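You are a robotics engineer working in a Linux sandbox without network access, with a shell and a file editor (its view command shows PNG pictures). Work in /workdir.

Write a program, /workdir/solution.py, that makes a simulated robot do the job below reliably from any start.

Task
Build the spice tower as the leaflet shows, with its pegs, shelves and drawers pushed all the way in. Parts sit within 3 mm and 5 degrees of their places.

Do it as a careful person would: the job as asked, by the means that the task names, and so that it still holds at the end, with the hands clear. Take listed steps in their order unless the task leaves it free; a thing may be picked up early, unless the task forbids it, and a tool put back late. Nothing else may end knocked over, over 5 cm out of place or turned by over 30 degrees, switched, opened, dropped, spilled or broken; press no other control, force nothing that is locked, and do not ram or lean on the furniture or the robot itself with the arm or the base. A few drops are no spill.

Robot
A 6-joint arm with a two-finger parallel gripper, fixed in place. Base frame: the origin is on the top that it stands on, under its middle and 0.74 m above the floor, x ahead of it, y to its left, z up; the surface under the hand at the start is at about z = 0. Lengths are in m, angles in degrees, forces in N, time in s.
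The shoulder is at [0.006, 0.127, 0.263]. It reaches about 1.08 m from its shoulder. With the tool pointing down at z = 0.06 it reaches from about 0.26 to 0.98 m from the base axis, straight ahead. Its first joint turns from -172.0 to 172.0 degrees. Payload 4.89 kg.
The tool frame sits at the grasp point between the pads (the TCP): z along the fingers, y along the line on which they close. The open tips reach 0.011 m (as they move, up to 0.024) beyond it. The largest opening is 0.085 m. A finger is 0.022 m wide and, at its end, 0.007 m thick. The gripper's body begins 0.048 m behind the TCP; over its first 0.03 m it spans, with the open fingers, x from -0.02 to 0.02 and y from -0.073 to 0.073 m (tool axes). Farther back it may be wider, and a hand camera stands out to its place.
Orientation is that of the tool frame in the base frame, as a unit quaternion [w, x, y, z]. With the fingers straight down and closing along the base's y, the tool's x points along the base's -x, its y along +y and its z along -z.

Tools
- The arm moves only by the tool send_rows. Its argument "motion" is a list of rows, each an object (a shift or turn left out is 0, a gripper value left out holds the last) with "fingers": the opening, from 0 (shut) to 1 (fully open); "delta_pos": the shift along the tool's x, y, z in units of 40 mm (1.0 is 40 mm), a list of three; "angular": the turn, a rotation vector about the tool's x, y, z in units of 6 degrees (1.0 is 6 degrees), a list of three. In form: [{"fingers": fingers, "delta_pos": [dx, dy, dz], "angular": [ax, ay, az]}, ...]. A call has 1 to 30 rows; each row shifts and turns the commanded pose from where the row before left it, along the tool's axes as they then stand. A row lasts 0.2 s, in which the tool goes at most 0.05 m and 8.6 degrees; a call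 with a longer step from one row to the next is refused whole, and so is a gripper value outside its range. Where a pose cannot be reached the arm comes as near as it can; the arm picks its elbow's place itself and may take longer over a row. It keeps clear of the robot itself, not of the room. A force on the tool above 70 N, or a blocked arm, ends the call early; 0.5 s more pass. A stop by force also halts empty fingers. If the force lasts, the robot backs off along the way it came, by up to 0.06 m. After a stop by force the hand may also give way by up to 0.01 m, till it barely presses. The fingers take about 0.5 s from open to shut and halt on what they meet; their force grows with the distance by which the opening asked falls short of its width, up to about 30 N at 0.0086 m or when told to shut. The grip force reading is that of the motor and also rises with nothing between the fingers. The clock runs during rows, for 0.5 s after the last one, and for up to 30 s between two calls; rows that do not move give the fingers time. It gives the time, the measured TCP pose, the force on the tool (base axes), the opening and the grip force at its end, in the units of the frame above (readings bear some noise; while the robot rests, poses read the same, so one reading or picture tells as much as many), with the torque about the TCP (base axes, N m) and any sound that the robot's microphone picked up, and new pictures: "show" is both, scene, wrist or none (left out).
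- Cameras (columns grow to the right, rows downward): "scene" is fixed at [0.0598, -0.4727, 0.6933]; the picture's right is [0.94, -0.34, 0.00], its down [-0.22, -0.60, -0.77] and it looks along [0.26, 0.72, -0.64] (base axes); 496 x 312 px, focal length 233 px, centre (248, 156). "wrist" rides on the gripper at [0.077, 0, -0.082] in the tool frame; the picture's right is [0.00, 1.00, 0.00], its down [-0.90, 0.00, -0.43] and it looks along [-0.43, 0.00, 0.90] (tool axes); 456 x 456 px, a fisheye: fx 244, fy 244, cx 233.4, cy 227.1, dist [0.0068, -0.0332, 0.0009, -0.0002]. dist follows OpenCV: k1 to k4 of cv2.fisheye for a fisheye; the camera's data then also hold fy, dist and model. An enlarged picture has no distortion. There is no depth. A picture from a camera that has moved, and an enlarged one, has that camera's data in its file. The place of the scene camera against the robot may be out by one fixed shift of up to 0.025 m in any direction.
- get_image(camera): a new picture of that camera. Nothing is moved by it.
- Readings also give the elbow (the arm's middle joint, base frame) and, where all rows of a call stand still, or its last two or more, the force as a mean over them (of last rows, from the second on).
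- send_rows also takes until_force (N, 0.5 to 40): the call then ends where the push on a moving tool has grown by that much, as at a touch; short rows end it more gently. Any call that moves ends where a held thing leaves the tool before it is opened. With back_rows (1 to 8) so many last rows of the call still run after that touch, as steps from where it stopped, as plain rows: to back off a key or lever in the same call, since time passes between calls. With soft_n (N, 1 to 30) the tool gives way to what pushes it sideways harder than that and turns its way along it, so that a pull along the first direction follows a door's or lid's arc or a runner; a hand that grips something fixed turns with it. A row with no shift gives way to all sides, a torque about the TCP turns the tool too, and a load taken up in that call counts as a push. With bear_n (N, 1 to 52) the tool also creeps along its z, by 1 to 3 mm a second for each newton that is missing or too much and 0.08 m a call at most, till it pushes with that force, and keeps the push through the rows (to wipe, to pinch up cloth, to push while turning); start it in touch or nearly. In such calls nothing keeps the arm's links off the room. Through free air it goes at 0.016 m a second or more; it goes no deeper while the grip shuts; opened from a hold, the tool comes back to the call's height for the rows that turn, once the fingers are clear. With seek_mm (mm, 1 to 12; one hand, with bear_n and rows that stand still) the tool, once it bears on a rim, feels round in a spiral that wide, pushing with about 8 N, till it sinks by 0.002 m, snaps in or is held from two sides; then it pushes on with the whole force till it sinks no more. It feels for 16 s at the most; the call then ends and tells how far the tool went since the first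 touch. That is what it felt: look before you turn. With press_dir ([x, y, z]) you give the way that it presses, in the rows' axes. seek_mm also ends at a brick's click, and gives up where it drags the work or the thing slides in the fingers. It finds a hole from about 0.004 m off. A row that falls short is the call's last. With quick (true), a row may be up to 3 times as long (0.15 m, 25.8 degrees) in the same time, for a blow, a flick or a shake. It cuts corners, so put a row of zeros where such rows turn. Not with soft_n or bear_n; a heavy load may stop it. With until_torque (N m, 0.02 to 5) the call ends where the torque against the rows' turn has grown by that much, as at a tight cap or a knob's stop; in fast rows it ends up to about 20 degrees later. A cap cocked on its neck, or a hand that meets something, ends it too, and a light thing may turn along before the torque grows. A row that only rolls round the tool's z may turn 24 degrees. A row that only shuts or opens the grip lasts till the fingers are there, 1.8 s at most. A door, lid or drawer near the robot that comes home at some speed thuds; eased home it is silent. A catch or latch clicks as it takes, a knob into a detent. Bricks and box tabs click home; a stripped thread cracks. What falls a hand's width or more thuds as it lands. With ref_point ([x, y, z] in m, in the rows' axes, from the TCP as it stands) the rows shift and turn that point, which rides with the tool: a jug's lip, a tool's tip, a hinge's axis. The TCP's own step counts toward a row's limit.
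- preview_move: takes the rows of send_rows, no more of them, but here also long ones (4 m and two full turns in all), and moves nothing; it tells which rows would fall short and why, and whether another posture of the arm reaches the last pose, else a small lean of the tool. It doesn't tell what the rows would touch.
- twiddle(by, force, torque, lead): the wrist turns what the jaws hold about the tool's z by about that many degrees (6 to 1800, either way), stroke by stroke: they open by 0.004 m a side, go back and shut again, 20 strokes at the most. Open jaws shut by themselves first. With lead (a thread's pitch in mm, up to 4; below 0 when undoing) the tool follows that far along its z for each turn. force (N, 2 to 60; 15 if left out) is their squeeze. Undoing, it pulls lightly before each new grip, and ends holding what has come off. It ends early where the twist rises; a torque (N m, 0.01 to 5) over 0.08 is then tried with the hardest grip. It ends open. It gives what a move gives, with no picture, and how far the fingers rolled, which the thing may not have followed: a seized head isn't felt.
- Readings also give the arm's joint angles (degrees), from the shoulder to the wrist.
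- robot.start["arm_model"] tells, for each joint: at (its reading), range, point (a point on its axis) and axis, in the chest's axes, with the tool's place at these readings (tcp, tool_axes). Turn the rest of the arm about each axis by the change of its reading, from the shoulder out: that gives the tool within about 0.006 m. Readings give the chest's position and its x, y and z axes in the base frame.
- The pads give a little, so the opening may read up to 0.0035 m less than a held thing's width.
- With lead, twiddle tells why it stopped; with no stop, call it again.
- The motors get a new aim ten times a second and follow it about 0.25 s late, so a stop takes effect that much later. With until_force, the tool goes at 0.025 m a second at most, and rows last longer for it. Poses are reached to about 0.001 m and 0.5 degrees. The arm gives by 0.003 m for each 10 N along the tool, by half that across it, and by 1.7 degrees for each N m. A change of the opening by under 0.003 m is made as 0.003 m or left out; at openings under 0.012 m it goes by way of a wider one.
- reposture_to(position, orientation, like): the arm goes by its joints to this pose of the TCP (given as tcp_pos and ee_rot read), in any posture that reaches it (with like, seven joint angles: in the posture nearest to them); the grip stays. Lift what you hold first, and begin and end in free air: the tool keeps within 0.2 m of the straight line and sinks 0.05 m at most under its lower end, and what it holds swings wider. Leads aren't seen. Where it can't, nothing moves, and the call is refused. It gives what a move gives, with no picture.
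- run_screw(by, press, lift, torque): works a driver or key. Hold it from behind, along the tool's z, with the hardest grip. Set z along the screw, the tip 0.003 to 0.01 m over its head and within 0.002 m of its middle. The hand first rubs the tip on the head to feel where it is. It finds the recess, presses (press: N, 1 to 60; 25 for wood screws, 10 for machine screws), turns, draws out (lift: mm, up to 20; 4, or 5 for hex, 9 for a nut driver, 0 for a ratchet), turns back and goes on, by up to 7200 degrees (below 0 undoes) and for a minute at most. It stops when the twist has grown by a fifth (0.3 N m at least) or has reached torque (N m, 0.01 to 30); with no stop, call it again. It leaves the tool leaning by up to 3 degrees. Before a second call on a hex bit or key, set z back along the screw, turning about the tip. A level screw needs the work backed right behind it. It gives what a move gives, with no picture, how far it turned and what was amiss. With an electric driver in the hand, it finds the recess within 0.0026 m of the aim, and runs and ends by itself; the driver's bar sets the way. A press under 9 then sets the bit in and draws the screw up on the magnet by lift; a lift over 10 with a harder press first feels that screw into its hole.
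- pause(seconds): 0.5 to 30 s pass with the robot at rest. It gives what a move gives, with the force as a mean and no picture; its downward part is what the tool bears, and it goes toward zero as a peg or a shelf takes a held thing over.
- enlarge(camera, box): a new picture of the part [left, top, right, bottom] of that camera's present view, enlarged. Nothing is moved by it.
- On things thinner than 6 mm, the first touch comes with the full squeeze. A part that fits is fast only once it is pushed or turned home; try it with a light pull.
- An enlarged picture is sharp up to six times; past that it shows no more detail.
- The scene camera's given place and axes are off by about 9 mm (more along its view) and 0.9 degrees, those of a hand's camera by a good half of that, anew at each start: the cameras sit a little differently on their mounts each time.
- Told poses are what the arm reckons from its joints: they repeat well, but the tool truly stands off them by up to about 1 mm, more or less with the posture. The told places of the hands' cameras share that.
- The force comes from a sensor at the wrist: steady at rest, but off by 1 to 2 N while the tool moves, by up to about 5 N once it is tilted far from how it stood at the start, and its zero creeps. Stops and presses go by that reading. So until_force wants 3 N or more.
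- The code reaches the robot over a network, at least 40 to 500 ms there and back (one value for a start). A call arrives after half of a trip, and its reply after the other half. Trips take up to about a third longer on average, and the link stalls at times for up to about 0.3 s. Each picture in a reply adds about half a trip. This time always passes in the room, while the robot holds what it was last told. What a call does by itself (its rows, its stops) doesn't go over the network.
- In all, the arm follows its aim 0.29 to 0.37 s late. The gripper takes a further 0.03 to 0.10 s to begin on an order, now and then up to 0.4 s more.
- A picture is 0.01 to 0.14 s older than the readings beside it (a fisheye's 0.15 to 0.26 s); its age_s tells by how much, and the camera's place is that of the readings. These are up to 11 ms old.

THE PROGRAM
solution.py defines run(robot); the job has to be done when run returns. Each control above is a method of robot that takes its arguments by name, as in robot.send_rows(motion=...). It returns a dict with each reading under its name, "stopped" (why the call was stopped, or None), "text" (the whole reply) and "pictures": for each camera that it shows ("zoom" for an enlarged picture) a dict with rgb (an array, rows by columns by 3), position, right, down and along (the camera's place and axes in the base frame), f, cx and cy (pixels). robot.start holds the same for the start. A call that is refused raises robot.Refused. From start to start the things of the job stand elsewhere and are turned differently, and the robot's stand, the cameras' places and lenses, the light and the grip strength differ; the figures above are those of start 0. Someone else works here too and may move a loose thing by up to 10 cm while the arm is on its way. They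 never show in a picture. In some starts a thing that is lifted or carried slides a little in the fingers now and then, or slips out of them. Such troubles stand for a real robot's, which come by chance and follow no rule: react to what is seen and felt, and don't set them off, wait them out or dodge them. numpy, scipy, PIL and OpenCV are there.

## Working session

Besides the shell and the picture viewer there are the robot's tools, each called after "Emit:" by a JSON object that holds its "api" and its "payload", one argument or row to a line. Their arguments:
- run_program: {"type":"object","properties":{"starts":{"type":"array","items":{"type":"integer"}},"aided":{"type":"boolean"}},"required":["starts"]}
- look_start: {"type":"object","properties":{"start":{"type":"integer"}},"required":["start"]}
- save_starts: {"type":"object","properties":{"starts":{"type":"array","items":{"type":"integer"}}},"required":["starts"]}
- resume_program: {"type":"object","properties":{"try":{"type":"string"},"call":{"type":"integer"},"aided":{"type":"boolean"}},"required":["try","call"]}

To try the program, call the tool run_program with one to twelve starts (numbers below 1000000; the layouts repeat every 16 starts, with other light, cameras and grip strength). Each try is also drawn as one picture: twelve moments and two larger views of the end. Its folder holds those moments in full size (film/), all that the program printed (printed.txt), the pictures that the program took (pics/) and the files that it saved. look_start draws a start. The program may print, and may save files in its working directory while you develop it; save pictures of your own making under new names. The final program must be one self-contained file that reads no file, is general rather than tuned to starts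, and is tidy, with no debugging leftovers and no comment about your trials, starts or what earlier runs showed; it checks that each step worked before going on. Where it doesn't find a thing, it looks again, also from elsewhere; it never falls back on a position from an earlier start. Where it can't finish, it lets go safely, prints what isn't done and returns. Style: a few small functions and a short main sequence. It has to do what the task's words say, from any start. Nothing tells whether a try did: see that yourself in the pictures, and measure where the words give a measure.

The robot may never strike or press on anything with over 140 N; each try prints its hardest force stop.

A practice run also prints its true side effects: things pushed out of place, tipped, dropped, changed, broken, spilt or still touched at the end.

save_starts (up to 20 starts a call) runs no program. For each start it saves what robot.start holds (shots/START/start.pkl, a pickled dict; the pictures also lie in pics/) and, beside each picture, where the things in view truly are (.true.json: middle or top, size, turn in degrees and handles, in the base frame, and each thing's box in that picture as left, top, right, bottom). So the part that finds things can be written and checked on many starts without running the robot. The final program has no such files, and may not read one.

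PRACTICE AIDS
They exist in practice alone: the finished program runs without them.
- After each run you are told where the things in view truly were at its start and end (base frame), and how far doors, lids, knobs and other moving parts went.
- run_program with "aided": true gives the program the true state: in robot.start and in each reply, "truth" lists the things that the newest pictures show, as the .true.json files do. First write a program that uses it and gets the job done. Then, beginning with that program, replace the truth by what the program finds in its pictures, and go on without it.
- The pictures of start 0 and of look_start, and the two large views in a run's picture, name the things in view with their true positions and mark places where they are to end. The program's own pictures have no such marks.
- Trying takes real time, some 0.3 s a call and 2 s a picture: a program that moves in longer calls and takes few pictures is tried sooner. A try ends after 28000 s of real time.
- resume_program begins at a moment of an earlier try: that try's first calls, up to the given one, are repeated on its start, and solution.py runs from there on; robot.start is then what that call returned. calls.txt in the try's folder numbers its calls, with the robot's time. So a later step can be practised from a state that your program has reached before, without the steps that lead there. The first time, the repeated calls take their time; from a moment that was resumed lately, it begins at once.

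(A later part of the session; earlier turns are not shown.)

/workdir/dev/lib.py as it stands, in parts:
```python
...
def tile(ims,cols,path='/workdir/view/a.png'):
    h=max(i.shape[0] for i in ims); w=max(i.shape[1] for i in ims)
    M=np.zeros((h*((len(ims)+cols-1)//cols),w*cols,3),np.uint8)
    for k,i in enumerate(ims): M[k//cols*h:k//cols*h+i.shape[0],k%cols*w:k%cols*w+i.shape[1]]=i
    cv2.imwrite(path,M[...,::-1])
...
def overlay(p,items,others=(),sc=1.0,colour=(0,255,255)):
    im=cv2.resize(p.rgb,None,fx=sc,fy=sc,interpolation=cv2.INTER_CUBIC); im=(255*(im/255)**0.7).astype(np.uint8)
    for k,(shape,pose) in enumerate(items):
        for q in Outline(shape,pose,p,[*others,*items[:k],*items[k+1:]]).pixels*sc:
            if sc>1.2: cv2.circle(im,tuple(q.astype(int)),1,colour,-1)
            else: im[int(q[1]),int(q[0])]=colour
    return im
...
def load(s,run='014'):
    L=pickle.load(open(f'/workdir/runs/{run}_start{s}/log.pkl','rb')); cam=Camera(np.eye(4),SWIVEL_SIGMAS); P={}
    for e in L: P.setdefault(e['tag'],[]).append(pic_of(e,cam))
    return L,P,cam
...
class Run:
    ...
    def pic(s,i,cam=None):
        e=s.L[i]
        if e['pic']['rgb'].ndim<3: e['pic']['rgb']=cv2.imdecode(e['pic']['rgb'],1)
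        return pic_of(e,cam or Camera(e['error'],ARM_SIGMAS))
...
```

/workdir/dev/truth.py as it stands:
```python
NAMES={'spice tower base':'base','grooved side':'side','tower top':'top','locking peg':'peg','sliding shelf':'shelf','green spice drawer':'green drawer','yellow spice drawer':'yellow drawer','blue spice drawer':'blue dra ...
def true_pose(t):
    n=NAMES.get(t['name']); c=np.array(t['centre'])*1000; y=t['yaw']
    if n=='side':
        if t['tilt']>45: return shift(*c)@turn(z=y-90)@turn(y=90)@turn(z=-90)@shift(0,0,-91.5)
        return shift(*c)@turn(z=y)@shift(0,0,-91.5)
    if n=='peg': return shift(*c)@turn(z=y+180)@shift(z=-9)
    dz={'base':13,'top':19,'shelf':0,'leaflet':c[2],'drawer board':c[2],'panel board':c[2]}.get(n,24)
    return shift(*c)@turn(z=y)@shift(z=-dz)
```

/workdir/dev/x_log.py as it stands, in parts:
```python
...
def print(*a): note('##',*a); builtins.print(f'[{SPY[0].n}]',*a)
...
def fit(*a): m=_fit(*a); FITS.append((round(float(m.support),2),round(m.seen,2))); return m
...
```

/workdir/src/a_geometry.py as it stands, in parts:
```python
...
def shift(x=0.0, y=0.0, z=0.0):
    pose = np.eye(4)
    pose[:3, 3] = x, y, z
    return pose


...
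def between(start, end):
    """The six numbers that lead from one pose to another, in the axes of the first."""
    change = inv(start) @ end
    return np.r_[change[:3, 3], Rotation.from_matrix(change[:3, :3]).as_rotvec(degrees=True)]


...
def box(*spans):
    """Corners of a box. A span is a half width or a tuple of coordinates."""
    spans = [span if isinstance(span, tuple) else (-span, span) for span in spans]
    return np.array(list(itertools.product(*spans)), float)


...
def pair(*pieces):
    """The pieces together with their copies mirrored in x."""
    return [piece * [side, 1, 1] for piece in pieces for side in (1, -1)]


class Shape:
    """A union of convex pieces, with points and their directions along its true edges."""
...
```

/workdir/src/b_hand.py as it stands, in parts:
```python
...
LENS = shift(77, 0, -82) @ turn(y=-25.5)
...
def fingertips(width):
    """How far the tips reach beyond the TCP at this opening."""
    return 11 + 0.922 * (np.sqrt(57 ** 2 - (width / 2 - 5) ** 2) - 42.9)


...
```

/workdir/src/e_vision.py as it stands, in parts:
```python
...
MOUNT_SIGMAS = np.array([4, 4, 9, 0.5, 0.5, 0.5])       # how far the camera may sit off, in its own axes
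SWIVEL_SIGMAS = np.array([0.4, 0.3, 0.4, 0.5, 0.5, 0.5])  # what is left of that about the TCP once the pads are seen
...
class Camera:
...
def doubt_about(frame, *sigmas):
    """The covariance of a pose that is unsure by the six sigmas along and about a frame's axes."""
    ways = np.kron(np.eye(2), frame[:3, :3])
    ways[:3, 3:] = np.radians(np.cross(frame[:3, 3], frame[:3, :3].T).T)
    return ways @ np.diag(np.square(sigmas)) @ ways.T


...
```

View /workdir/view/a.png

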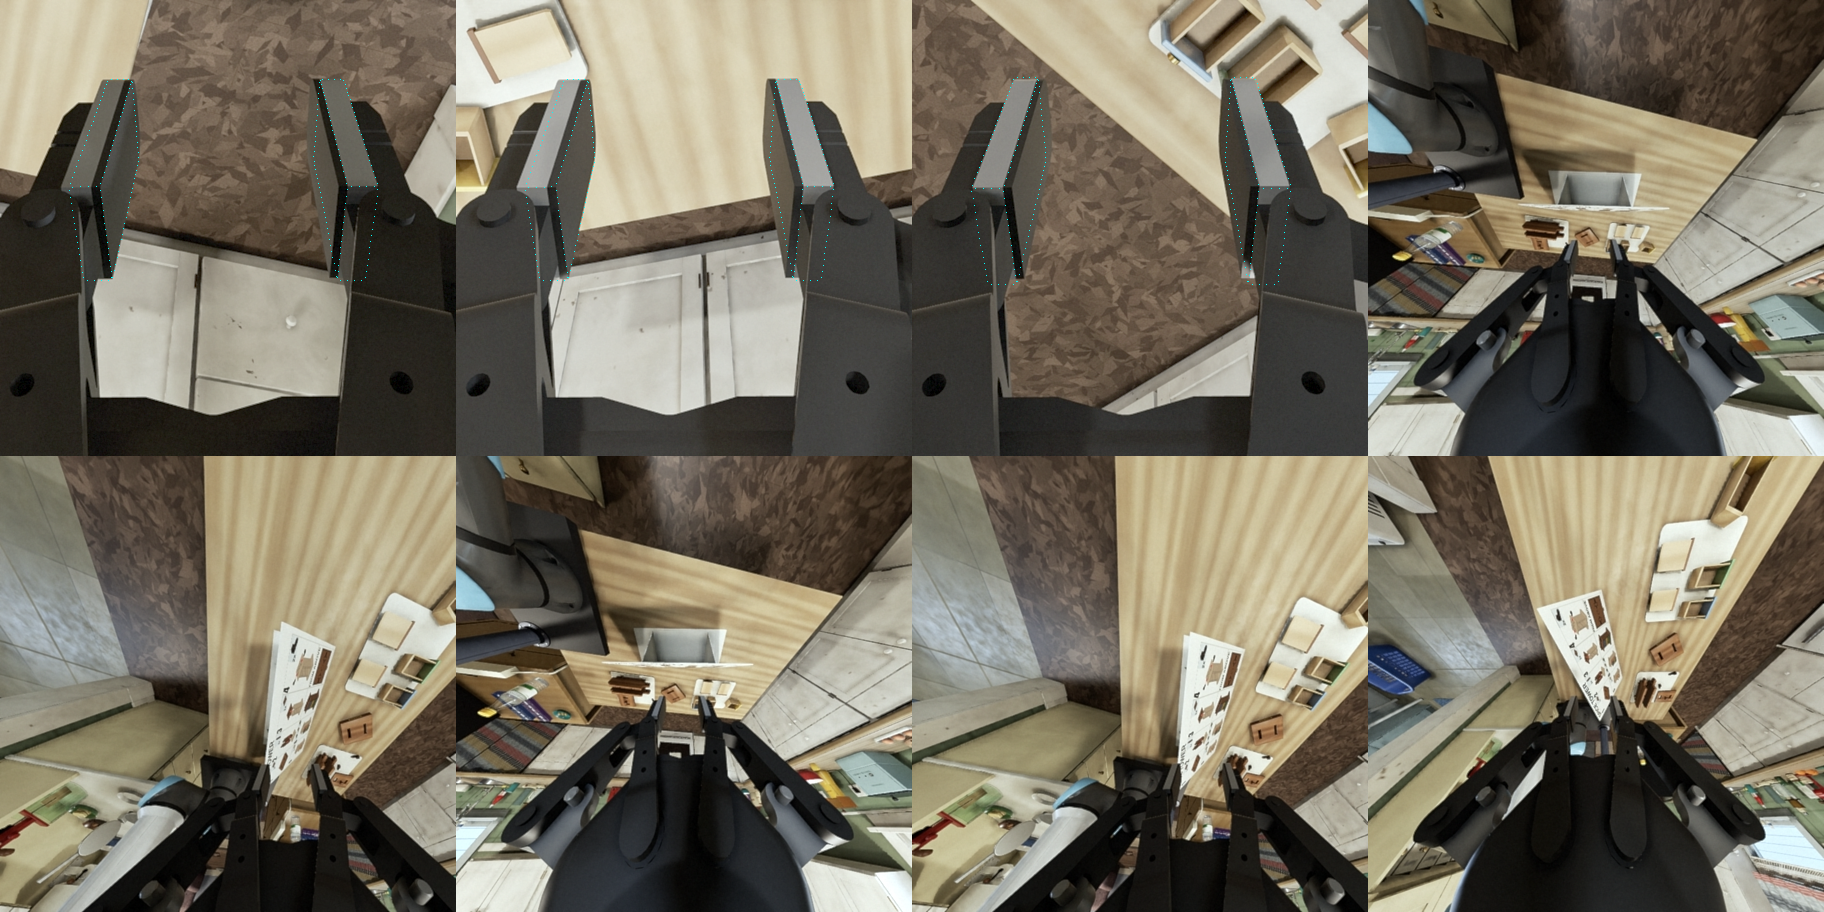

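```bash
cd /workdir && cat > dev/w9.py <<'E'
exec(open('/workdir/dev/lib.py').read())
E=pickle.load(open('dev/errors.pkl','rb')); print(between(shift(),E[4]))
def pad_shape(width):
    tip = fingertips(width)
    return Shape([piece[:, [1, 0, 2]] for piece in pair(box((width / 2 + 1.3, width / 2 + 6.5), (11.1,11.3), (tip - 37.3, tip - 2.7)))], 1)
ims=[]
for run,ks in (('015_start4',range(2)),('015_start9',range(1))):
  R=Run(run)
  for k in ks:
    cam=Camera(shift(),SWIVEL_SIGMAS); P=[R.pic(13*k+i,cam) for i in range(6)]
    for i,p in enumerate(P):
        q=copy(p); q.hand=[]; m=fit(pad_shape(p.width),p.tool,doubt_about(p.lens,*MOUNT_SIGMAS),q); print(k,i,p.width,round(m.support,2),between(m.pose,p.tool))
        if k==0 and i==3: ims.append(overlay(q,[(pad_shape(p.width),m.pose)],sc=3)[150:800,100:1250])
tile(ims,1)
E
python3 dev/w9.py
```

```text
[  1.7    2.53 -10.24  -0.27  -0.19  -0.56]
0 0 40.0 0.5 [ 1.72  2.47 -8.62 -0.02 -0.02 -0.04]
0 1 40.0 0.45 [ 2.02  2.48 -9.01 -0.08 -0.07 -0.  ]
0 2 40.0 0.52 [ 1.58  2.15 -8.71 -0.08  0.   -0.03]
0 3 40.0 0.5 [ 1.73  2.05 -8.45 -0.08 -0.03 -0.06]
0 4 40.0 0.53 [ 1.29  1.85 -8.66 -0.11 -0.07  0.02]
0 5 40.0 0.52 [ 1.5   1.75 -8.88 -0.11 -0.05  0.01]
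1 0 40.0 0.49 [ 1.76  1.94 -8.65 -0.08 -0.03  0.01]
1 1 40.0 0.43 [ 1.98  1.99 -7.98 -0.09 -0.05 -0.02]
1 2 40.0 0.53 [ 1.8   2.07 -8.26 -0.09  0.01 -0.01]
1 3 40.0 0.51 [ 1.98  1.86 -8.46 -0.08 -0.03 -0.04]
1 4 40.0 0.52 [ 0.87  1.96 -8.55 -0.09 -0.03 -0.02]
1 5 40.0 0.48 [ 1.04  1.87 -7.83 -0.06 -0.1  -0.03]
0 0 40.0 0.52 [ 4.04 -2.87 -2.94  0.2   0.08 -0.04]
0 1 40.0 0.48 [ 4.15 -2.87 -3.13  0.2   0.07 -0.  ]
0 2 40.0 0.56 [ 4.33 -2.86 -3.02  0.2   0.1  -0.04]
0 3 40.0 0.53 [ 4.43 -3.04 -3.15  0.19  0.09  0.  ]
0 4 40.0 0.57 [ 4.34 -3.17 -2.96  0.22  0.11 -0.02]
0 5 40.0 0.52 [ 4.55 -3.32 -3.15  0.22  0.08 -0.01]
```

View /workdir/view/a.png

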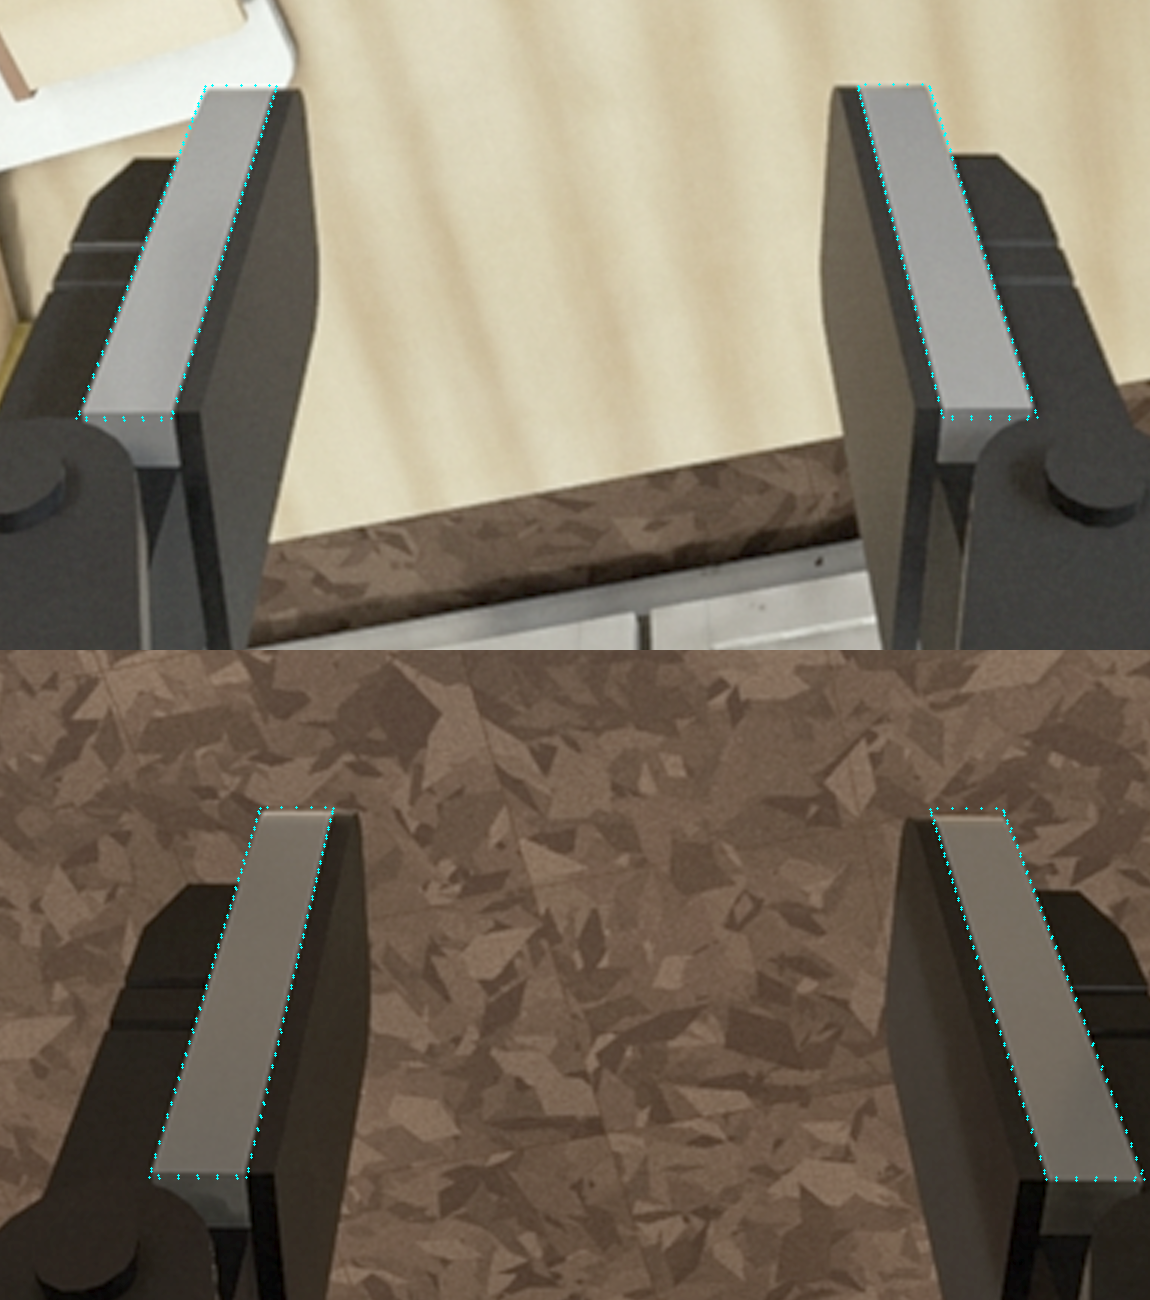

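```bash
cd /workdir && cat > dev/w10.py <<'E'
exec(open('/workdir/dev/lib.py').read())
np.set_printoptions(precision=3)
R=Run('015_start4'); l0=R.pic(0).lens; print(between(LENS,l0)); print({k:v for k,v in R.L[1]['pic'].items() if k!='rgb'})
for i in list(range(0,13))+[64,65,66]:
    p=R.pic(i); print(i,between(R.L[i]['T'],R.L[i]['T']@p.lens@inv(l0)),'aim',between(R.L[i]['aim'],R.L[i]['T']))
s=pickle.load(open('shots/4/start.pkl','rb')); print({k:v for k,v in s.items() if k not in('pictures','text','arm_model')})
E
python3 dev/w10.py; sed -n 1,6p runs/015_start4/calls.txt | cut -c1-300
```

```text
[ 0.062 -0.039  1.878 -0.045  0.019 90.057]
{'position': array([0.521, 0.153, 0.55 ]), 'right': array([-0.284,  0.959, -0.001]), 'down': array([0.865, 0.257, 0.43 ]), 'along': array([ 0.413,  0.122, -0.903]), 'f': 575.2, 'cx': 233.7, 'cy': 15.5, 'age_s': 0.215}
0 [-0.  0.  0.  0. -0. -0.] aim [ 0.222  0.548  0.3    0.113  0.016 -0.182]
1 [-0.07  -0.108 -0.002 -0.012 -0.002  0.   ] aim [ 0.222  0.548  0.3    0.113  0.016 -0.182]
2 [0.218 0.373 0.066 0.056 0.08  0.035] aim [ 0.451  0.001 -0.1    0.114 -0.014 -0.077]
3 [0.224 0.373 0.071 0.056 0.084 0.035] aim [ 0.451  0.001 -0.1    0.114 -0.014 -0.077]
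4 [0.44  0.681 0.012 0.109 0.07  0.026] aim [ 0.396  0.039 -0.3    0.043  0.106 -0.091]
5 [0.434 0.673 0.006 0.114 0.065 0.027] aim [ 0.396  0.039 -0.3    0.043  0.106 -0.091]
6 [ 1.559  0.134 -0.242  0.063  0.131 -0.079] aim [ 0.092  0.001 -0.1   -0.077 -0.143 -0.051]
7 [ 0.417  0.738 -0.182 -0.05  -0.054 -0.009] aim [ 0.099  0.38  -0.2   -0.148 -0.067  0.138]
8 [ 0.115 -0.13  -0.1    0.059  0.016  0.037] aim [-0.482  0.042  0.2   -0.    -0.     0.116]
9 [ 0.191 -0.319  0.241  0.051 -0.074 -0.01 ] aim [-0.31   0.195 -0.267  0.114 -0.127  0.011]
10 [ 0.518  0.663  0.167  0.06   0.042 -0.045] aim [-0.37   0.15  -0.458 -0.091  0.183  0.134]
11 [ 1.29   0.445 -0.355 -0.081 -0.03  -0.01 ] aim [-0.255  0.971 -0.181 -0.155  0.026 -0.003]
12 [ 1.676  0.399  0.095  0.062 -0.023  0.036] aim [-0.05   0.351 -0.799 -0.055  0.165  0.043]
64 [ 1.665  0.129 -0.247 -0.023  0.06  -0.047] aim [ 0.508  2.343 -0.64   0.273  0.185  0.401]
65 [ 1.007  0.55  -0.028 -0.032  0.024  0.05 ] aim [-1.85   5.12  -0.904  0.218  0.108  0.356]
66 [ 1.629 -0.018  0.021  0.116  0.046 -0.014] aim [ 4.184  3.044 -1.928  0.308  0.006  0.287]
{'stopped': None, 'time': 0.0, 'tcp_pos': [0.0903, -0.5007, 0.3488], 'ee_rot': [0.0, 0.0, 1.0, 0.0], 'contact_force': [0.0, 0.0, 0.0], 'ft_torque': [0.0, 0.0, 0.0], 'grip_width': 0.0853, 'grasp_force': 0.1, 'joint angles': [-102.1, 0.5, 0.0, 103.8, 104.3, 90.0, -102.0], 'elbow': [0.066, -0.0052, 0.6878], 'chest position': [-0.0, 0.0001, 0.2632], 'chest axes': [[1.0, 0.0004, 0.0], [-0.0004, 1.0, 0.0], [0.0, 0.0, 1.0]]}
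1 1.9 s send_rows
2 3.1 s send_rows
3 9.4 s send_rows
4 9.5 s get_image
5 9.7 s enlarge
6 12.8 s send_rows
```

```bash
cd /workdir && ls && wc -l src/*.py dev/*.py
```

```text
dev
pics
runs
shots
solution.py
src
start0
view
   133 src/a_geometry.py
    70 src/b_hand.py
   157 src/c_parts.py
   127 src/d_arm.py
   337 src/e_vision.py
   154 src/f_eyes.py
   133 src/g_plan.py
   116 src/h_handling.py
   176 src/i_job.py
    74 dev/arm0.py
    80 dev/base0.py
    45 dev/bundle.py
    23 dev/e1.py
   107 dev/geo.py
    70 dev/h_job_old.py
    11 dev/leaf.py
    86 dev/lib.py
    10 dev/m.py
     8 dev/meas2.py
    77 dev/measure.py
    24 dev/mont.py
     9 dev/show.py
    24 dev/t1.py
    22 dev/t2.py
    13 dev/t3.py
     9 dev/t4.py
    12 dev/t5.py
    24 dev/t6.py
     6 dev/t7.py
    13 dev/t8.py
     6 dev/t9.py
     9 dev/truth.py
     4 dev/v1.py
    18 dev/v10.py
     9 dev/v2.py
    17 dev/v3.py
    11 dev/v4.py
     8 dev/v5.py
     8 dev/v6.py
    23 dev/v7.py
    17 dev/v8.py
    15 dev/v9.py
     3 dev/w1.py
     6 dev/w10.py
     3 dev/w2.py
    15 dev/w3.py
    11 dev/w4.py
    20 dev/w5.py
    14 dev/w6.py
    15 dev/w7.py
    12 dev/w8.py
    14 dev/w9.py
    35 dev/x_collect.py
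     1 dev/x_layouts.py
    68 dev/x_log.py
    69 dev/x_phys.py
    27 dev/x_survey.py
  2608 total
```

```bash
cd /workdir && cat src/a_geometry.py src/b_hand.py src/c_parts.py
```

```text
"""Builds the spice tower: base, sides, top, pegs, shelves and drawers, in the leaflet's order.

Lengths are in mm and angles in degrees; a pose is a 4 x 4 matrix. Every thing is a union of
convex pieces. That one model serves to find it in the pictures, to measure it on the table and
in the hand, and to keep the arm clear of it.
"""
import itertools
from contextlib import suppress
from copy import copy
from dataclasses import dataclass, field, replace
from functools import lru_cache

import cv2
import numpy as np
from numpy.linalg import inv, norm
from scipy.optimize import least_squares
from scipy.spatial import ConvexHull
from scipy.spatial.transform import Rotation


class Setback(Exception):
    """A step did not work out and has to be looked at again."""


# ---------------------------------------------------------------- geometry

def shift(x=0.0, y=0.0, z=0.0):
    pose = np.eye(4)
    pose[:3, 3] = x, y, z
    return pose


def step(change):
    """The pose that a shift and a rotation vector, six numbers, stand for."""
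    pose = shift(*change[:3])
    pose[:3, :3] = cv2.Rodrigues(np.radians(np.array(change[3:], float)))[0]
    return pose


def turn(x=0.0, y=0.0, z=0.0):
    return step([0, 0, 0, x, y, z])


def between(start, end):
    """The six numbers that lead from one pose to another, in the axes of the first."""
    change = inv(start) @ end
    return np.r_[change[:3, 3], Rotation.from_matrix(change[:3, :3]).as_rotvec(degrees=True)]


def apply(pose, points):
    return np.asarray(points, float) @ pose[:3, :3].T + pose[:3, 3]


def unit(vectors):
    return vectors / (norm(vectors, axis=-1, keepdims=True) + 1e-12)


def heading(pose):
    return np.degrees(np.arctan2(pose[1, 0] - pose[0, 1], pose[0, 0] + pose[1, 1]))


def levelled(pose):
    """The pose set flat on the table."""
    return shift(*pose[:2, 3]) @ turn(z=heading(pose))


def box(*spans):
    """Corners of a box. A span is a half width or a tuple of coordinates."""
    spans = [span if isinstance(span, tuple) else (-span, span) for span in spans]
    return np.array(list(itertools.product(*spans)), float)


def drum(*rings, sides=12):
    """Corners of a body of revolution about z, given as (radius, height) rings."""
    angles = np.arange(sides) * 2 * np.pi / sides
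    return np.vstack([np.c_[r * np.cos(angles), r * np.sin(angles), np.full(sides, z)] for r, z in rings])


def hull(*corners):
    return np.vstack(corners)


def pair(*pieces):
    """The pieces together with their copies mirrored in x."""
    return [piece * [side, 1, 1] for piece in pieces for side in (1, -1)]


class Shape:
    """A union of convex pieces, with points and their directions along its true edges."""

    def __init__(self, pieces, spacing):
        hulls = [ConvexHull(piece) for piece in pieces]
        self.pieces = pieces
        self.planes = [np.unique(h.equations.round(6), axis=0) for h in hulls]
        self.corners = np.vstack(pieces)
        self.low, self.high = self.corners.min(0), self.corners.max(0)
        self.middle, self.radius = (self.low + self.high) / 2, norm(self.high - self.low) / 2
        points, ways = [], []
        for piece, h in zip(pieces, hulls):
            for face, corner in itertools.product(range(len(h.simplices)), range(3)):
                other = h.neighbors[face, corner]
                if other > face and h.equations[face, :3] @ h.equations[other, :3] < 0.9999:
                    a, b = piece[np.delete(h.simplices[face], corner)]
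                    count = max(1, round(norm(b - a) / spacing))
                    points += [a + (b - a) * (k + 0.5) / count for k in range(count)]
                    ways += [unit(b - a)] * count
        points, ways = np.array(points), np.array(ways)
        across = unit(np.cross(ways, [0.27, 0.53, 0.8]))
        ring = [points + 0.1 * (np.cos(a) * across + np.sin(a) * np.cross(ways, across))
                for a in np.arange(24) * np.pi / 12 + 0.01]
        filled = (self.distance(np.vstack(ring)) < 1e-4).reshape(24, -1).mean(0)
        true_edge = (abs(filled - 0.5) > 0.06) & (filled < 0.95)
        self.points, self.ways = points[true_edge], ways[true_edge]

    def distance(self, points):
        """How far the points are outside, at least; negative inside."""
        nearest = np.inf
        for piece, planes in zip(self.pieces, self.planes):
            by_planes = (points @ planes[:, :3].T + planes[:, 3]).max(1)
            by_box = norm(points - points.clip(piece.min(0), piece.max(0)), axis=1)
            nearest = np.minimum(nearest, np.where(by_box > 0, np.maximum(by_planes, by_box), by_planes))
        return nearest

    def hides(self, points, eye, grow):
        """Which of the points the shape, grown by a margin, hides from the eye."""
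        hidden = np.zeros(len(points), bool)
        for planes in self.planes:
            slope = (eye - points) @ planes[:, :3].T
            cut = (grow - points @ planes[:, :3].T - planes[:, 3]) / np.where(abs(slope) < 1e-9, 1e-9, slope)
            hidden |= np.where(slope < 0, cut, 0).max(1).clip(0) < np.where(slope >= 0, cut, 1).min(1).clip(max=1)
        return hidden


# ---------------------------------------------------------------- the robot's build

DOWN = turn(y=180)
LENS = shift(77, 0, -82) @ turn(y=-25.5)
SHOULDER = np.array([60.0, 0.0, 263.0])
UPPER_ARM, FOREARM, WRIST_OFFSET, WRIST_LINK, TOOL_LENGTH = 425, 392, 134, 100, 242
JOINT_RANGES = np.array([[-165, 165], [-45, 105], [10, 155], [-60, 265], [20, 160], [-172, 172]])


def fingertips(width):
    """How far the tips reach beyond the TCP at this opening."""
    return 11 + 0.922 * (np.sqrt(57 ** 2 - (width / 2 - 5) ** 2) - 42.9)


@lru_cache(maxsize=None)
def hand_shape(width, with_camera=True):
    tip, pad = fingertips(width), width / 2
    knuckle = (55 + width * 0.085, -63 - width * 0.28)
    finger = [box((pad, pad + 7), 11, (tip - 37.5, tip)),
              hull(box((pad + 7, pad + 13), 7.5, (tip - 6,)), box((pad + 7, pad + 14), 7.5, (tip - 38,))),
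              hull(box((pad + 2, pad + 14), 7.5, (tip - 38,)), box((pad + 2, pad + 32), 7.5, (tip - 57, tip - 46))),
              hull(box((pad + 2, pad + 13), 19.5, (tip - 50, tip - 39)), box((7, 19), 19.5, (-83, -71))),
              hull(box((pad + 19, pad + 32), 13.5, (tip - 57, tip - 46)),
                   box((knuckle[0] - 8, knuckle[0] + 8), 13.5, (knuckle[1] - 8, knuckle[1] + 8)))]
    body = [box(20, 38, (-80, -62)), drum((38, -72), (38, -145)), box((-60, -36), 24, (-175, -105))]
    camera = [hull(box((36,), 8, (-140, -120)), box((76,), 8, (-112, -96))), apply(LENS, box(16, 16, (-32, -5)))]
    return Shape([piece[:, [1, 0, 2]] for piece in pair(*finger)] + body + camera * with_camera, 6)


def pad_shape(width):
    """The bright metal plates behind the rubber of the pads."""
    tip = fingertips(width)
    return Shape([piece[:, [1, 0, 2]] for piece in pair(box((width / 2 + 1.2, width / 2 + 6.5), 11.4, (tip - 37.3, tip - 2.7)))], 1.5)


def joints_for(pose):
    """The joint angles that put the TCP at the pose, or None if they are out of range."""
    along = pose[:3, 2]
    wrist = pose[:3, 3] - TOOL_LENGTH * along - SHOULDER
    if norm(wrist[:2]) < WRIST_OFFSET + 40:
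        return None
    pan = np.arctan2(wrist[1], wrist[0]) - np.arcsin(WRIST_OFFSET / norm(wrist[:2]))
    outward, sideways = np.array([np.cos(pan), np.sin(pan), 0]), np.array([-np.sin(pan), np.cos(pan), 0])
    link = unit(np.cross(along, sideways))
    far, high = (wrist - WRIST_LINK * link) @ outward, wrist[2] - WRIST_LINK * link[2]
    cosine = (far ** 2 + high ** 2 - UPPER_ARM ** 2 - FOREARM ** 2) / (2 * UPPER_ARM * FOREARM)
    elbow = np.arccos(np.clip(cosine, -1, 1))
    lift = np.arctan2(far, high) - np.arctan2(FOREARM * np.sin(elbow), UPPER_ARM + FOREARM * np.cos(elbow))
    joints = np.degrees([pan, lift, elbow, lift + elbow - np.arctan2(-link[2], link @ outward),
                         np.arccos(np.clip(along @ sideways, -1, 1)),
                         np.arctan2(pose[:3, 0] @ np.cross(link, along), -pose[:3, 0] @ link)])
    return joints if ((joints >= JOINT_RANGES[:, 0]) & (joints <= JOINT_RANGES[:, 1])).all() else None


def arm_frames(joints):
    """The frames of upper arm, forearm, wrist and tool at these joint angles."""
    upper = shift(*SHOULDER) @ turn(z=joints[0]) @ turn(y=joints[1])
    fore = upper @ shift(z=UPPER_ARM) @ turn(y=joints[2])
    wrist = fore @ shift(z=FOREARM) @ turn(y=-joints[3])
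    tool = wrist @ shift(WRIST_LINK, WRIST_OFFSET) @ turn(x=90 - joints[4]) @ DOWN @ shift(z=TOOL_LENGTH)
    return upper, fore, wrist, tool @ turn(z=joints[5])


ARM_RODS = [(0, (0, 90, 0), (0, 160, 0), 78), (0, (0, 138, 0), (0, 138, 400), 55),
            (1, (0, 27, 0), (0, 147, 0), 62), (1, (0, 7, 0), (0, 7, 390), 45), (2, (0, -13, 0), (0, 127, 0), 46),
            (2, (-10, 134, 0), (110, 134, 0), 46), (3, (0, 0, -262), (0, 0, -160), 44)]
ARM_BALLS = [(frame, np.linspace(start, end, 2 + int(norm(np.subtract(end, start)) / 30)), radius)
             for frame, start, end, radius in ARM_RODS]


# ---------------------------------------------------------------- the kit

@dataclass(eq=False)
class Grip:
    pose: np.ndarray    # the tool in the part's frame
    width: float
    opening: float
    final: bool         # the part can be fitted with it; the others only serve to lay it anew


@dataclass(eq=False)
class Kind:
    shape: Shape
    paint: dict                                 # points on and around it, by their tint
    lies: tuple = ((0, 0, 0),)                  # the turns by which it may be found lying
    grips: list = field(default_factory=list)   # the best first
    entry: tuple = (0, 0, 0)                    # its way from the mouth of its seat to its place
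    pushed: float = 0                           # how much of that way may be left to a push
    push_at: tuple = (0, 0, 0)
    rests: list = field(default_factory=lambda: [shift()])   # how it may be let go to lie the right way up
    heights: tuple = (4,)                       # about where it may be found resting


@dataclass(eq=False)
class Thing:
    name: str
    kind: Kind
    pose: np.ndarray
    lost: bool = False    # it is no longer at this pose

    @property
    def middle(self):
        return apply(self.pose, self.kind.shape.middle)


def grips(spot, width, bite, leans, flips=(0,), play=10, final=True):
    """Grips that close along the y of spot, which lies bite deep between the pads.

    Unleaned, the tool comes down the z of spot; unflipped, its camera is towards -x.
    """
    return [Grip(spot @ turn(y=lean) @ turn(z=flip) @ DOWN @ shift(z=bite - fingertips(width)),
                 width, width + play, final) for lean in leans for flip in flips]


def plate(x, y, z, slot):
    """A plate with the two slots for the sides."""
    return [box(x, (-y, -slot), z), box(x, (slot, y), z), box(26.9, slot, z), *pair(box((39.1, x), slot, z))]


ALONG_X = turn(z=90)
BOTH = (0, 180)

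ON_ANY_SIDE = ((90, 0, 0), (-90, 0, 0), (0, 90, 0), (0, -90, 0))

BASE = Kind(Shape(plate(61.8, 57.8, (0.4, 25.5), 25.5), 3),
            {'brown': box((-51, -15, 15, 51), (-46, -15, 15, 46), (25.5,))},
            grips=grips(shift(z=26) @ ALONG_X, 54, 6, [0], BOTH, play=4), heights=(2,))

SIDE = Kind(Shape([box((-6, 2), 43, (0, 164)), *[box((2, 6), 43, z) for z in ((0, 49), (58, 107), (116, 164))],
                   hull(box(6, 25, (-14.5, 0)), box(4, 23, (-17,))),
                   box(6, 16, (164, 173.6)), box(6, (5.4, 16), (173.6, 184)), box(6, (-16, -5.4), (173.6, 184)),
                   hull(box(6, 16, (184, 195)), box(4, 12, (200,)))], 3),
            {'brown': hull(box((-2,), 43, (10, 35, 70, 95, 130, 155)), box(6, 25, (25, 82, 140)))}, ON_ANY_SIDE,
            [grip for lean in (-45, -55, -35, -65, -75) for edge in BOTH
             for grip in grips(turn(z=edge) @ shift(0, -24, 144) @ ALONG_X, 12, 17.5, [lean])],
            entry=(0, 0, -17))

TOP = Kind(Shape(plate(58, 52, (0, 9.3), 16.6) + [drum((6, 9.3), (6, 22)), drum((6, 21), (11, 24), (11, 34), (7, 38))], 3),
           {'brown': box((-48, -20, 20, 48), (-42, -25, 25, 42), (0, 9.3))}, ((0, 0, 0),),
           [grip for lean in (0, -15) for yaw in (0, 15, -15)
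            for grip in grips(shift(z=29) @ turn(z=yaw), 22, 13, [lean], BOTH, play=20)]
           + [grip for yaw in range(0, 360, 45) for grip in grips(shift(z=29) @ turn(z=yaw), 22, 10, [-30], BOTH, 20, False)],
           entry=(0, 0, -36))

PEG = Kind(Shape([box((-19, -4), 6.6, (0, 17.5)), hull(box((-4, 12), 5, (0, 9)), box((19,), 3.5, (1.5, 7.5)))], 1.5),
           {'black': hull(box((-15, -8), 3, (17.5,)), box((0, 5, 10), 2, (9,)), box((-15, -8), 6.6, (4, 13)), box((0, 5, 10), 5, (4.5,)))},
           ((0, 0, 0), *ON_ANY_SIDE[:2]),
           grips(shift(-17, 0, 9), 14, 6, [0], BOTH, play=12) + grips(shift(-17, 0, 11), 14, 4, [-15], BOTH, play=12)
           + [grip for side in (1, -1) for grip in grips(shift(0, 0, 8) @ turn(x=80 * side) @ ALONG_X, 38, 3, [0], BOTH, 12, False)],
           entry=(23, 0, 0), rests=[shift(), shift(z=2.3) @ turn(x=20), shift(z=2.3) @ turn(x=-20)])

PINCHES = grips(shift(13.5, 0, 14) @ ALONG_X, 65, 4.5, [0, -20, 20], BOTH, play=6)    # on a peg's head and the top's knob

SHELF = Kind(Shape([box(33.8, (-45.8, -38), 3.8), hull(box(30.5, (-38, 42), 3.8), box(28.7, (46,), 2))], 3),
             {'pale': box((-22, 0, 22), (-28, 0, 20, 38), 3.8), 'brown': box((-27, -9, 9, 27), (-42,), 3.8)}, ((0, 0, 0),),
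             grips(shift(0, -39, 0) @ ALONG_X, 68, 7, [-30, -20], play=12) + grips(shift(0, -37, 2) @ ALONG_X, 68, 1, [-22], play=12)
             + grips(shift(0, -10, 0) @ ALONG_X, 61.4, 2.5, [0], BOTH, play=14, final=False),
             entry=(0, 84, 0), pushed=42, push_at=(0, -46, 0), rests=[shift(z=4)], heights=(4, 20))

KNOB = shift(z=16) @ turn(x=-90)
DRAWER = Kind(Shape([box(33.6, (-36.5, -28.8), (0.3, 47.5)), *pair(box((22.9, 26.1), (-28.8, 48.5), (0.3, 44.4))),
                     box(22.9, (-28.8, 48.5), (0.3, 4.5)), hull(box(26.1, (48.5,), (0.3, 44.4)), box(24, (53.8,), (2, 42.2))),
                     apply(KNOB, drum((4, -47.3), (4, -36.5))), apply(KNOB, drum((8, -52.7), (8, -47.3)))], 3),
              {}, ((0, 0, 0), *ON_ANY_SIDE[2:]),
              grips(shift(0, -34, 34) @ ALONG_X, 68, 12, [-35, -25], play=8)
              + grips(shift(0, -33, 34) @ ALONG_X, 68, 12, [0, -15, 15, 30], BOTH, play=8, final=False)
              + grips(shift(0, -33, 38), 8, 8, [0, -20, 20, -35, 35], BOTH, play=14, final=False)
              + grips(shift(0, 30, 32) @ ALONG_X, 53, 12, [0, 20, 35, -20], BOTH, play=12, final=False),
              entry=(0, 83, 0), pushed=36, push_at=(0, -37, 18))

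FRONT = hull(box((-28, -14, 0, 14, 28), (-33,), (47.5,)), box((-26, -16, 16, 26), (-36.5,), (8, 20)), box(33.6, (-33,), (8, 24, 40)))
DRAWERS = {colour: replace(DRAWER, paint={colour: FRONT}) for colour in ('green', 'yellow', 'blue')}

SHEET = shift(0, -96, 2) @ turn(x=-30)
LEAFLET = Kind(Shape([apply(SHEET, box(210, (0, 2), (0, 302))), hull(box(195, (-92, 96), (0,)), box(195, (50,), (245,)))], 10),
               {'white': apply(SHEET, hull(box(203, (0,), (8, 100, 200, 294)), box((-120, -40, 40, 120), (0,), (6, 296)))),
                'pale': hull(box((-200, -100, 0, 100, 200), (-112,), (0,)), box(228, (-90,), (0,)),
                             apply(SHEET, box(225, (0,), (100, 200)))),
                'brown': apply(SHEET, hull(box((130, 178), (0,), (42, 98)), box((-150,), (0,), (195,))))},
               grips=grips(SHEET @ shift(0, 1, 290), 2, 15, [0, -20, 20], BOTH, play=34), heights=(0,))

SLAB = box(125, 122.5, (0, 8))
RACK = [SLAB] + [box(x, (y - 15, y + 15), (8, 24)) for x in ((-72, -54), (34, 52)) for y in (40, 92)]
TRAY = [SLAB, *pair(box((35, 75), (56, 104), (8, 20)))]
BOARDS = {'panel board': Kind(Shape(RACK, 8), {}), 'drawer board': Kind(Shape(TRAY, 8), {})}
PACKED_BOARDS = {
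    'panel board': Kind(Shape([SLAB] + [box((-91, 73), (y - 6, y + 6), (8, 94)) for y in (40, 92)], 8),
                        {'white': hull(box(117, (-110, -80, -50, -20, 10, 66, 115), (8,)), box((-80, -40, 0, 40, 80), (-115, 0, 115), (8,))),
                         'brown': box((-80, -50, -20, 10, 40, 65), (40, 92), (94,))}, heights=(0,)),
    'drawer board': Kind(Shape([SLAB, *pair(box((24, 86), (27, 119), (20, 28)))]
                               + [piece + (x, -63, 8) for piece in DRAWER.shape.pieces[:5] for x in (-89, -1)], 8),
                         {'white': hull(box(105, (20, 50, 80, 110), (8,)), box((0,), (30, 60, 90, 115), (8,)), box((50, 80, 115), (-115, -60, 0), (8,))),
                          'pale': box((-72, -38, 38, 72), (50, 80, 108), (28,))},
                         heights=(0,))}

ON_BOARD = {'panel board': ('side', 'top', 'peg'), 'drawer board': ('shelf', 'green drawer', 'yellow drawer', 'blue drawer')}

STAND = Kind(Shape([box((-135, 155), (-220, 155), (0, 100)), box((-135, -65), (-210, -140), (100, 1200))], 100), {})

PLAN = [('side', SIDE, shift(-33, 0, 26)), ('side', SIDE, shift(33, 0, 26) @ turn(z=180)),
        ('top', TOP, shift(z=190)),
        ('peg', PEG, shift(-35, 0, 200.5)), ('peg', PEG, shift(35, 0, 200.5) @ turn(z=180)),
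        ('shelf', SHELF, shift(0, -5, 79.5)), ('shelf', SHELF, shift(0, -5, 137.5)),
        *[(f'{colour} drawer', DRAWERS[colour], shift(0, -14, z)) for colour, z in zip(DRAWERS, (27.5, 84.5, 142.5))]]




@lru_cache(maxsize=None)
def carcass(count):
    """The shape of the base with so many of its sides and top."""
    return Shape(BASE.shape.pieces + [apply(place, piece) for _, kind, place in PLAN[:count] for piece in kind.shape.pieces], 3)


class Tower:
    """The base, and the parts that are in it with their poses against it."""

    def __init__(self, base):
        self.base, self.parts = base, {}

    def stand_at(self, pose):
        self.base.pose = pose
        for thing, place in self.parts.items():
            thing.pose = pose @ place

    def add(self, thing):
        self.parts[thing] = inv(self.base.pose) @ thing.pose
```

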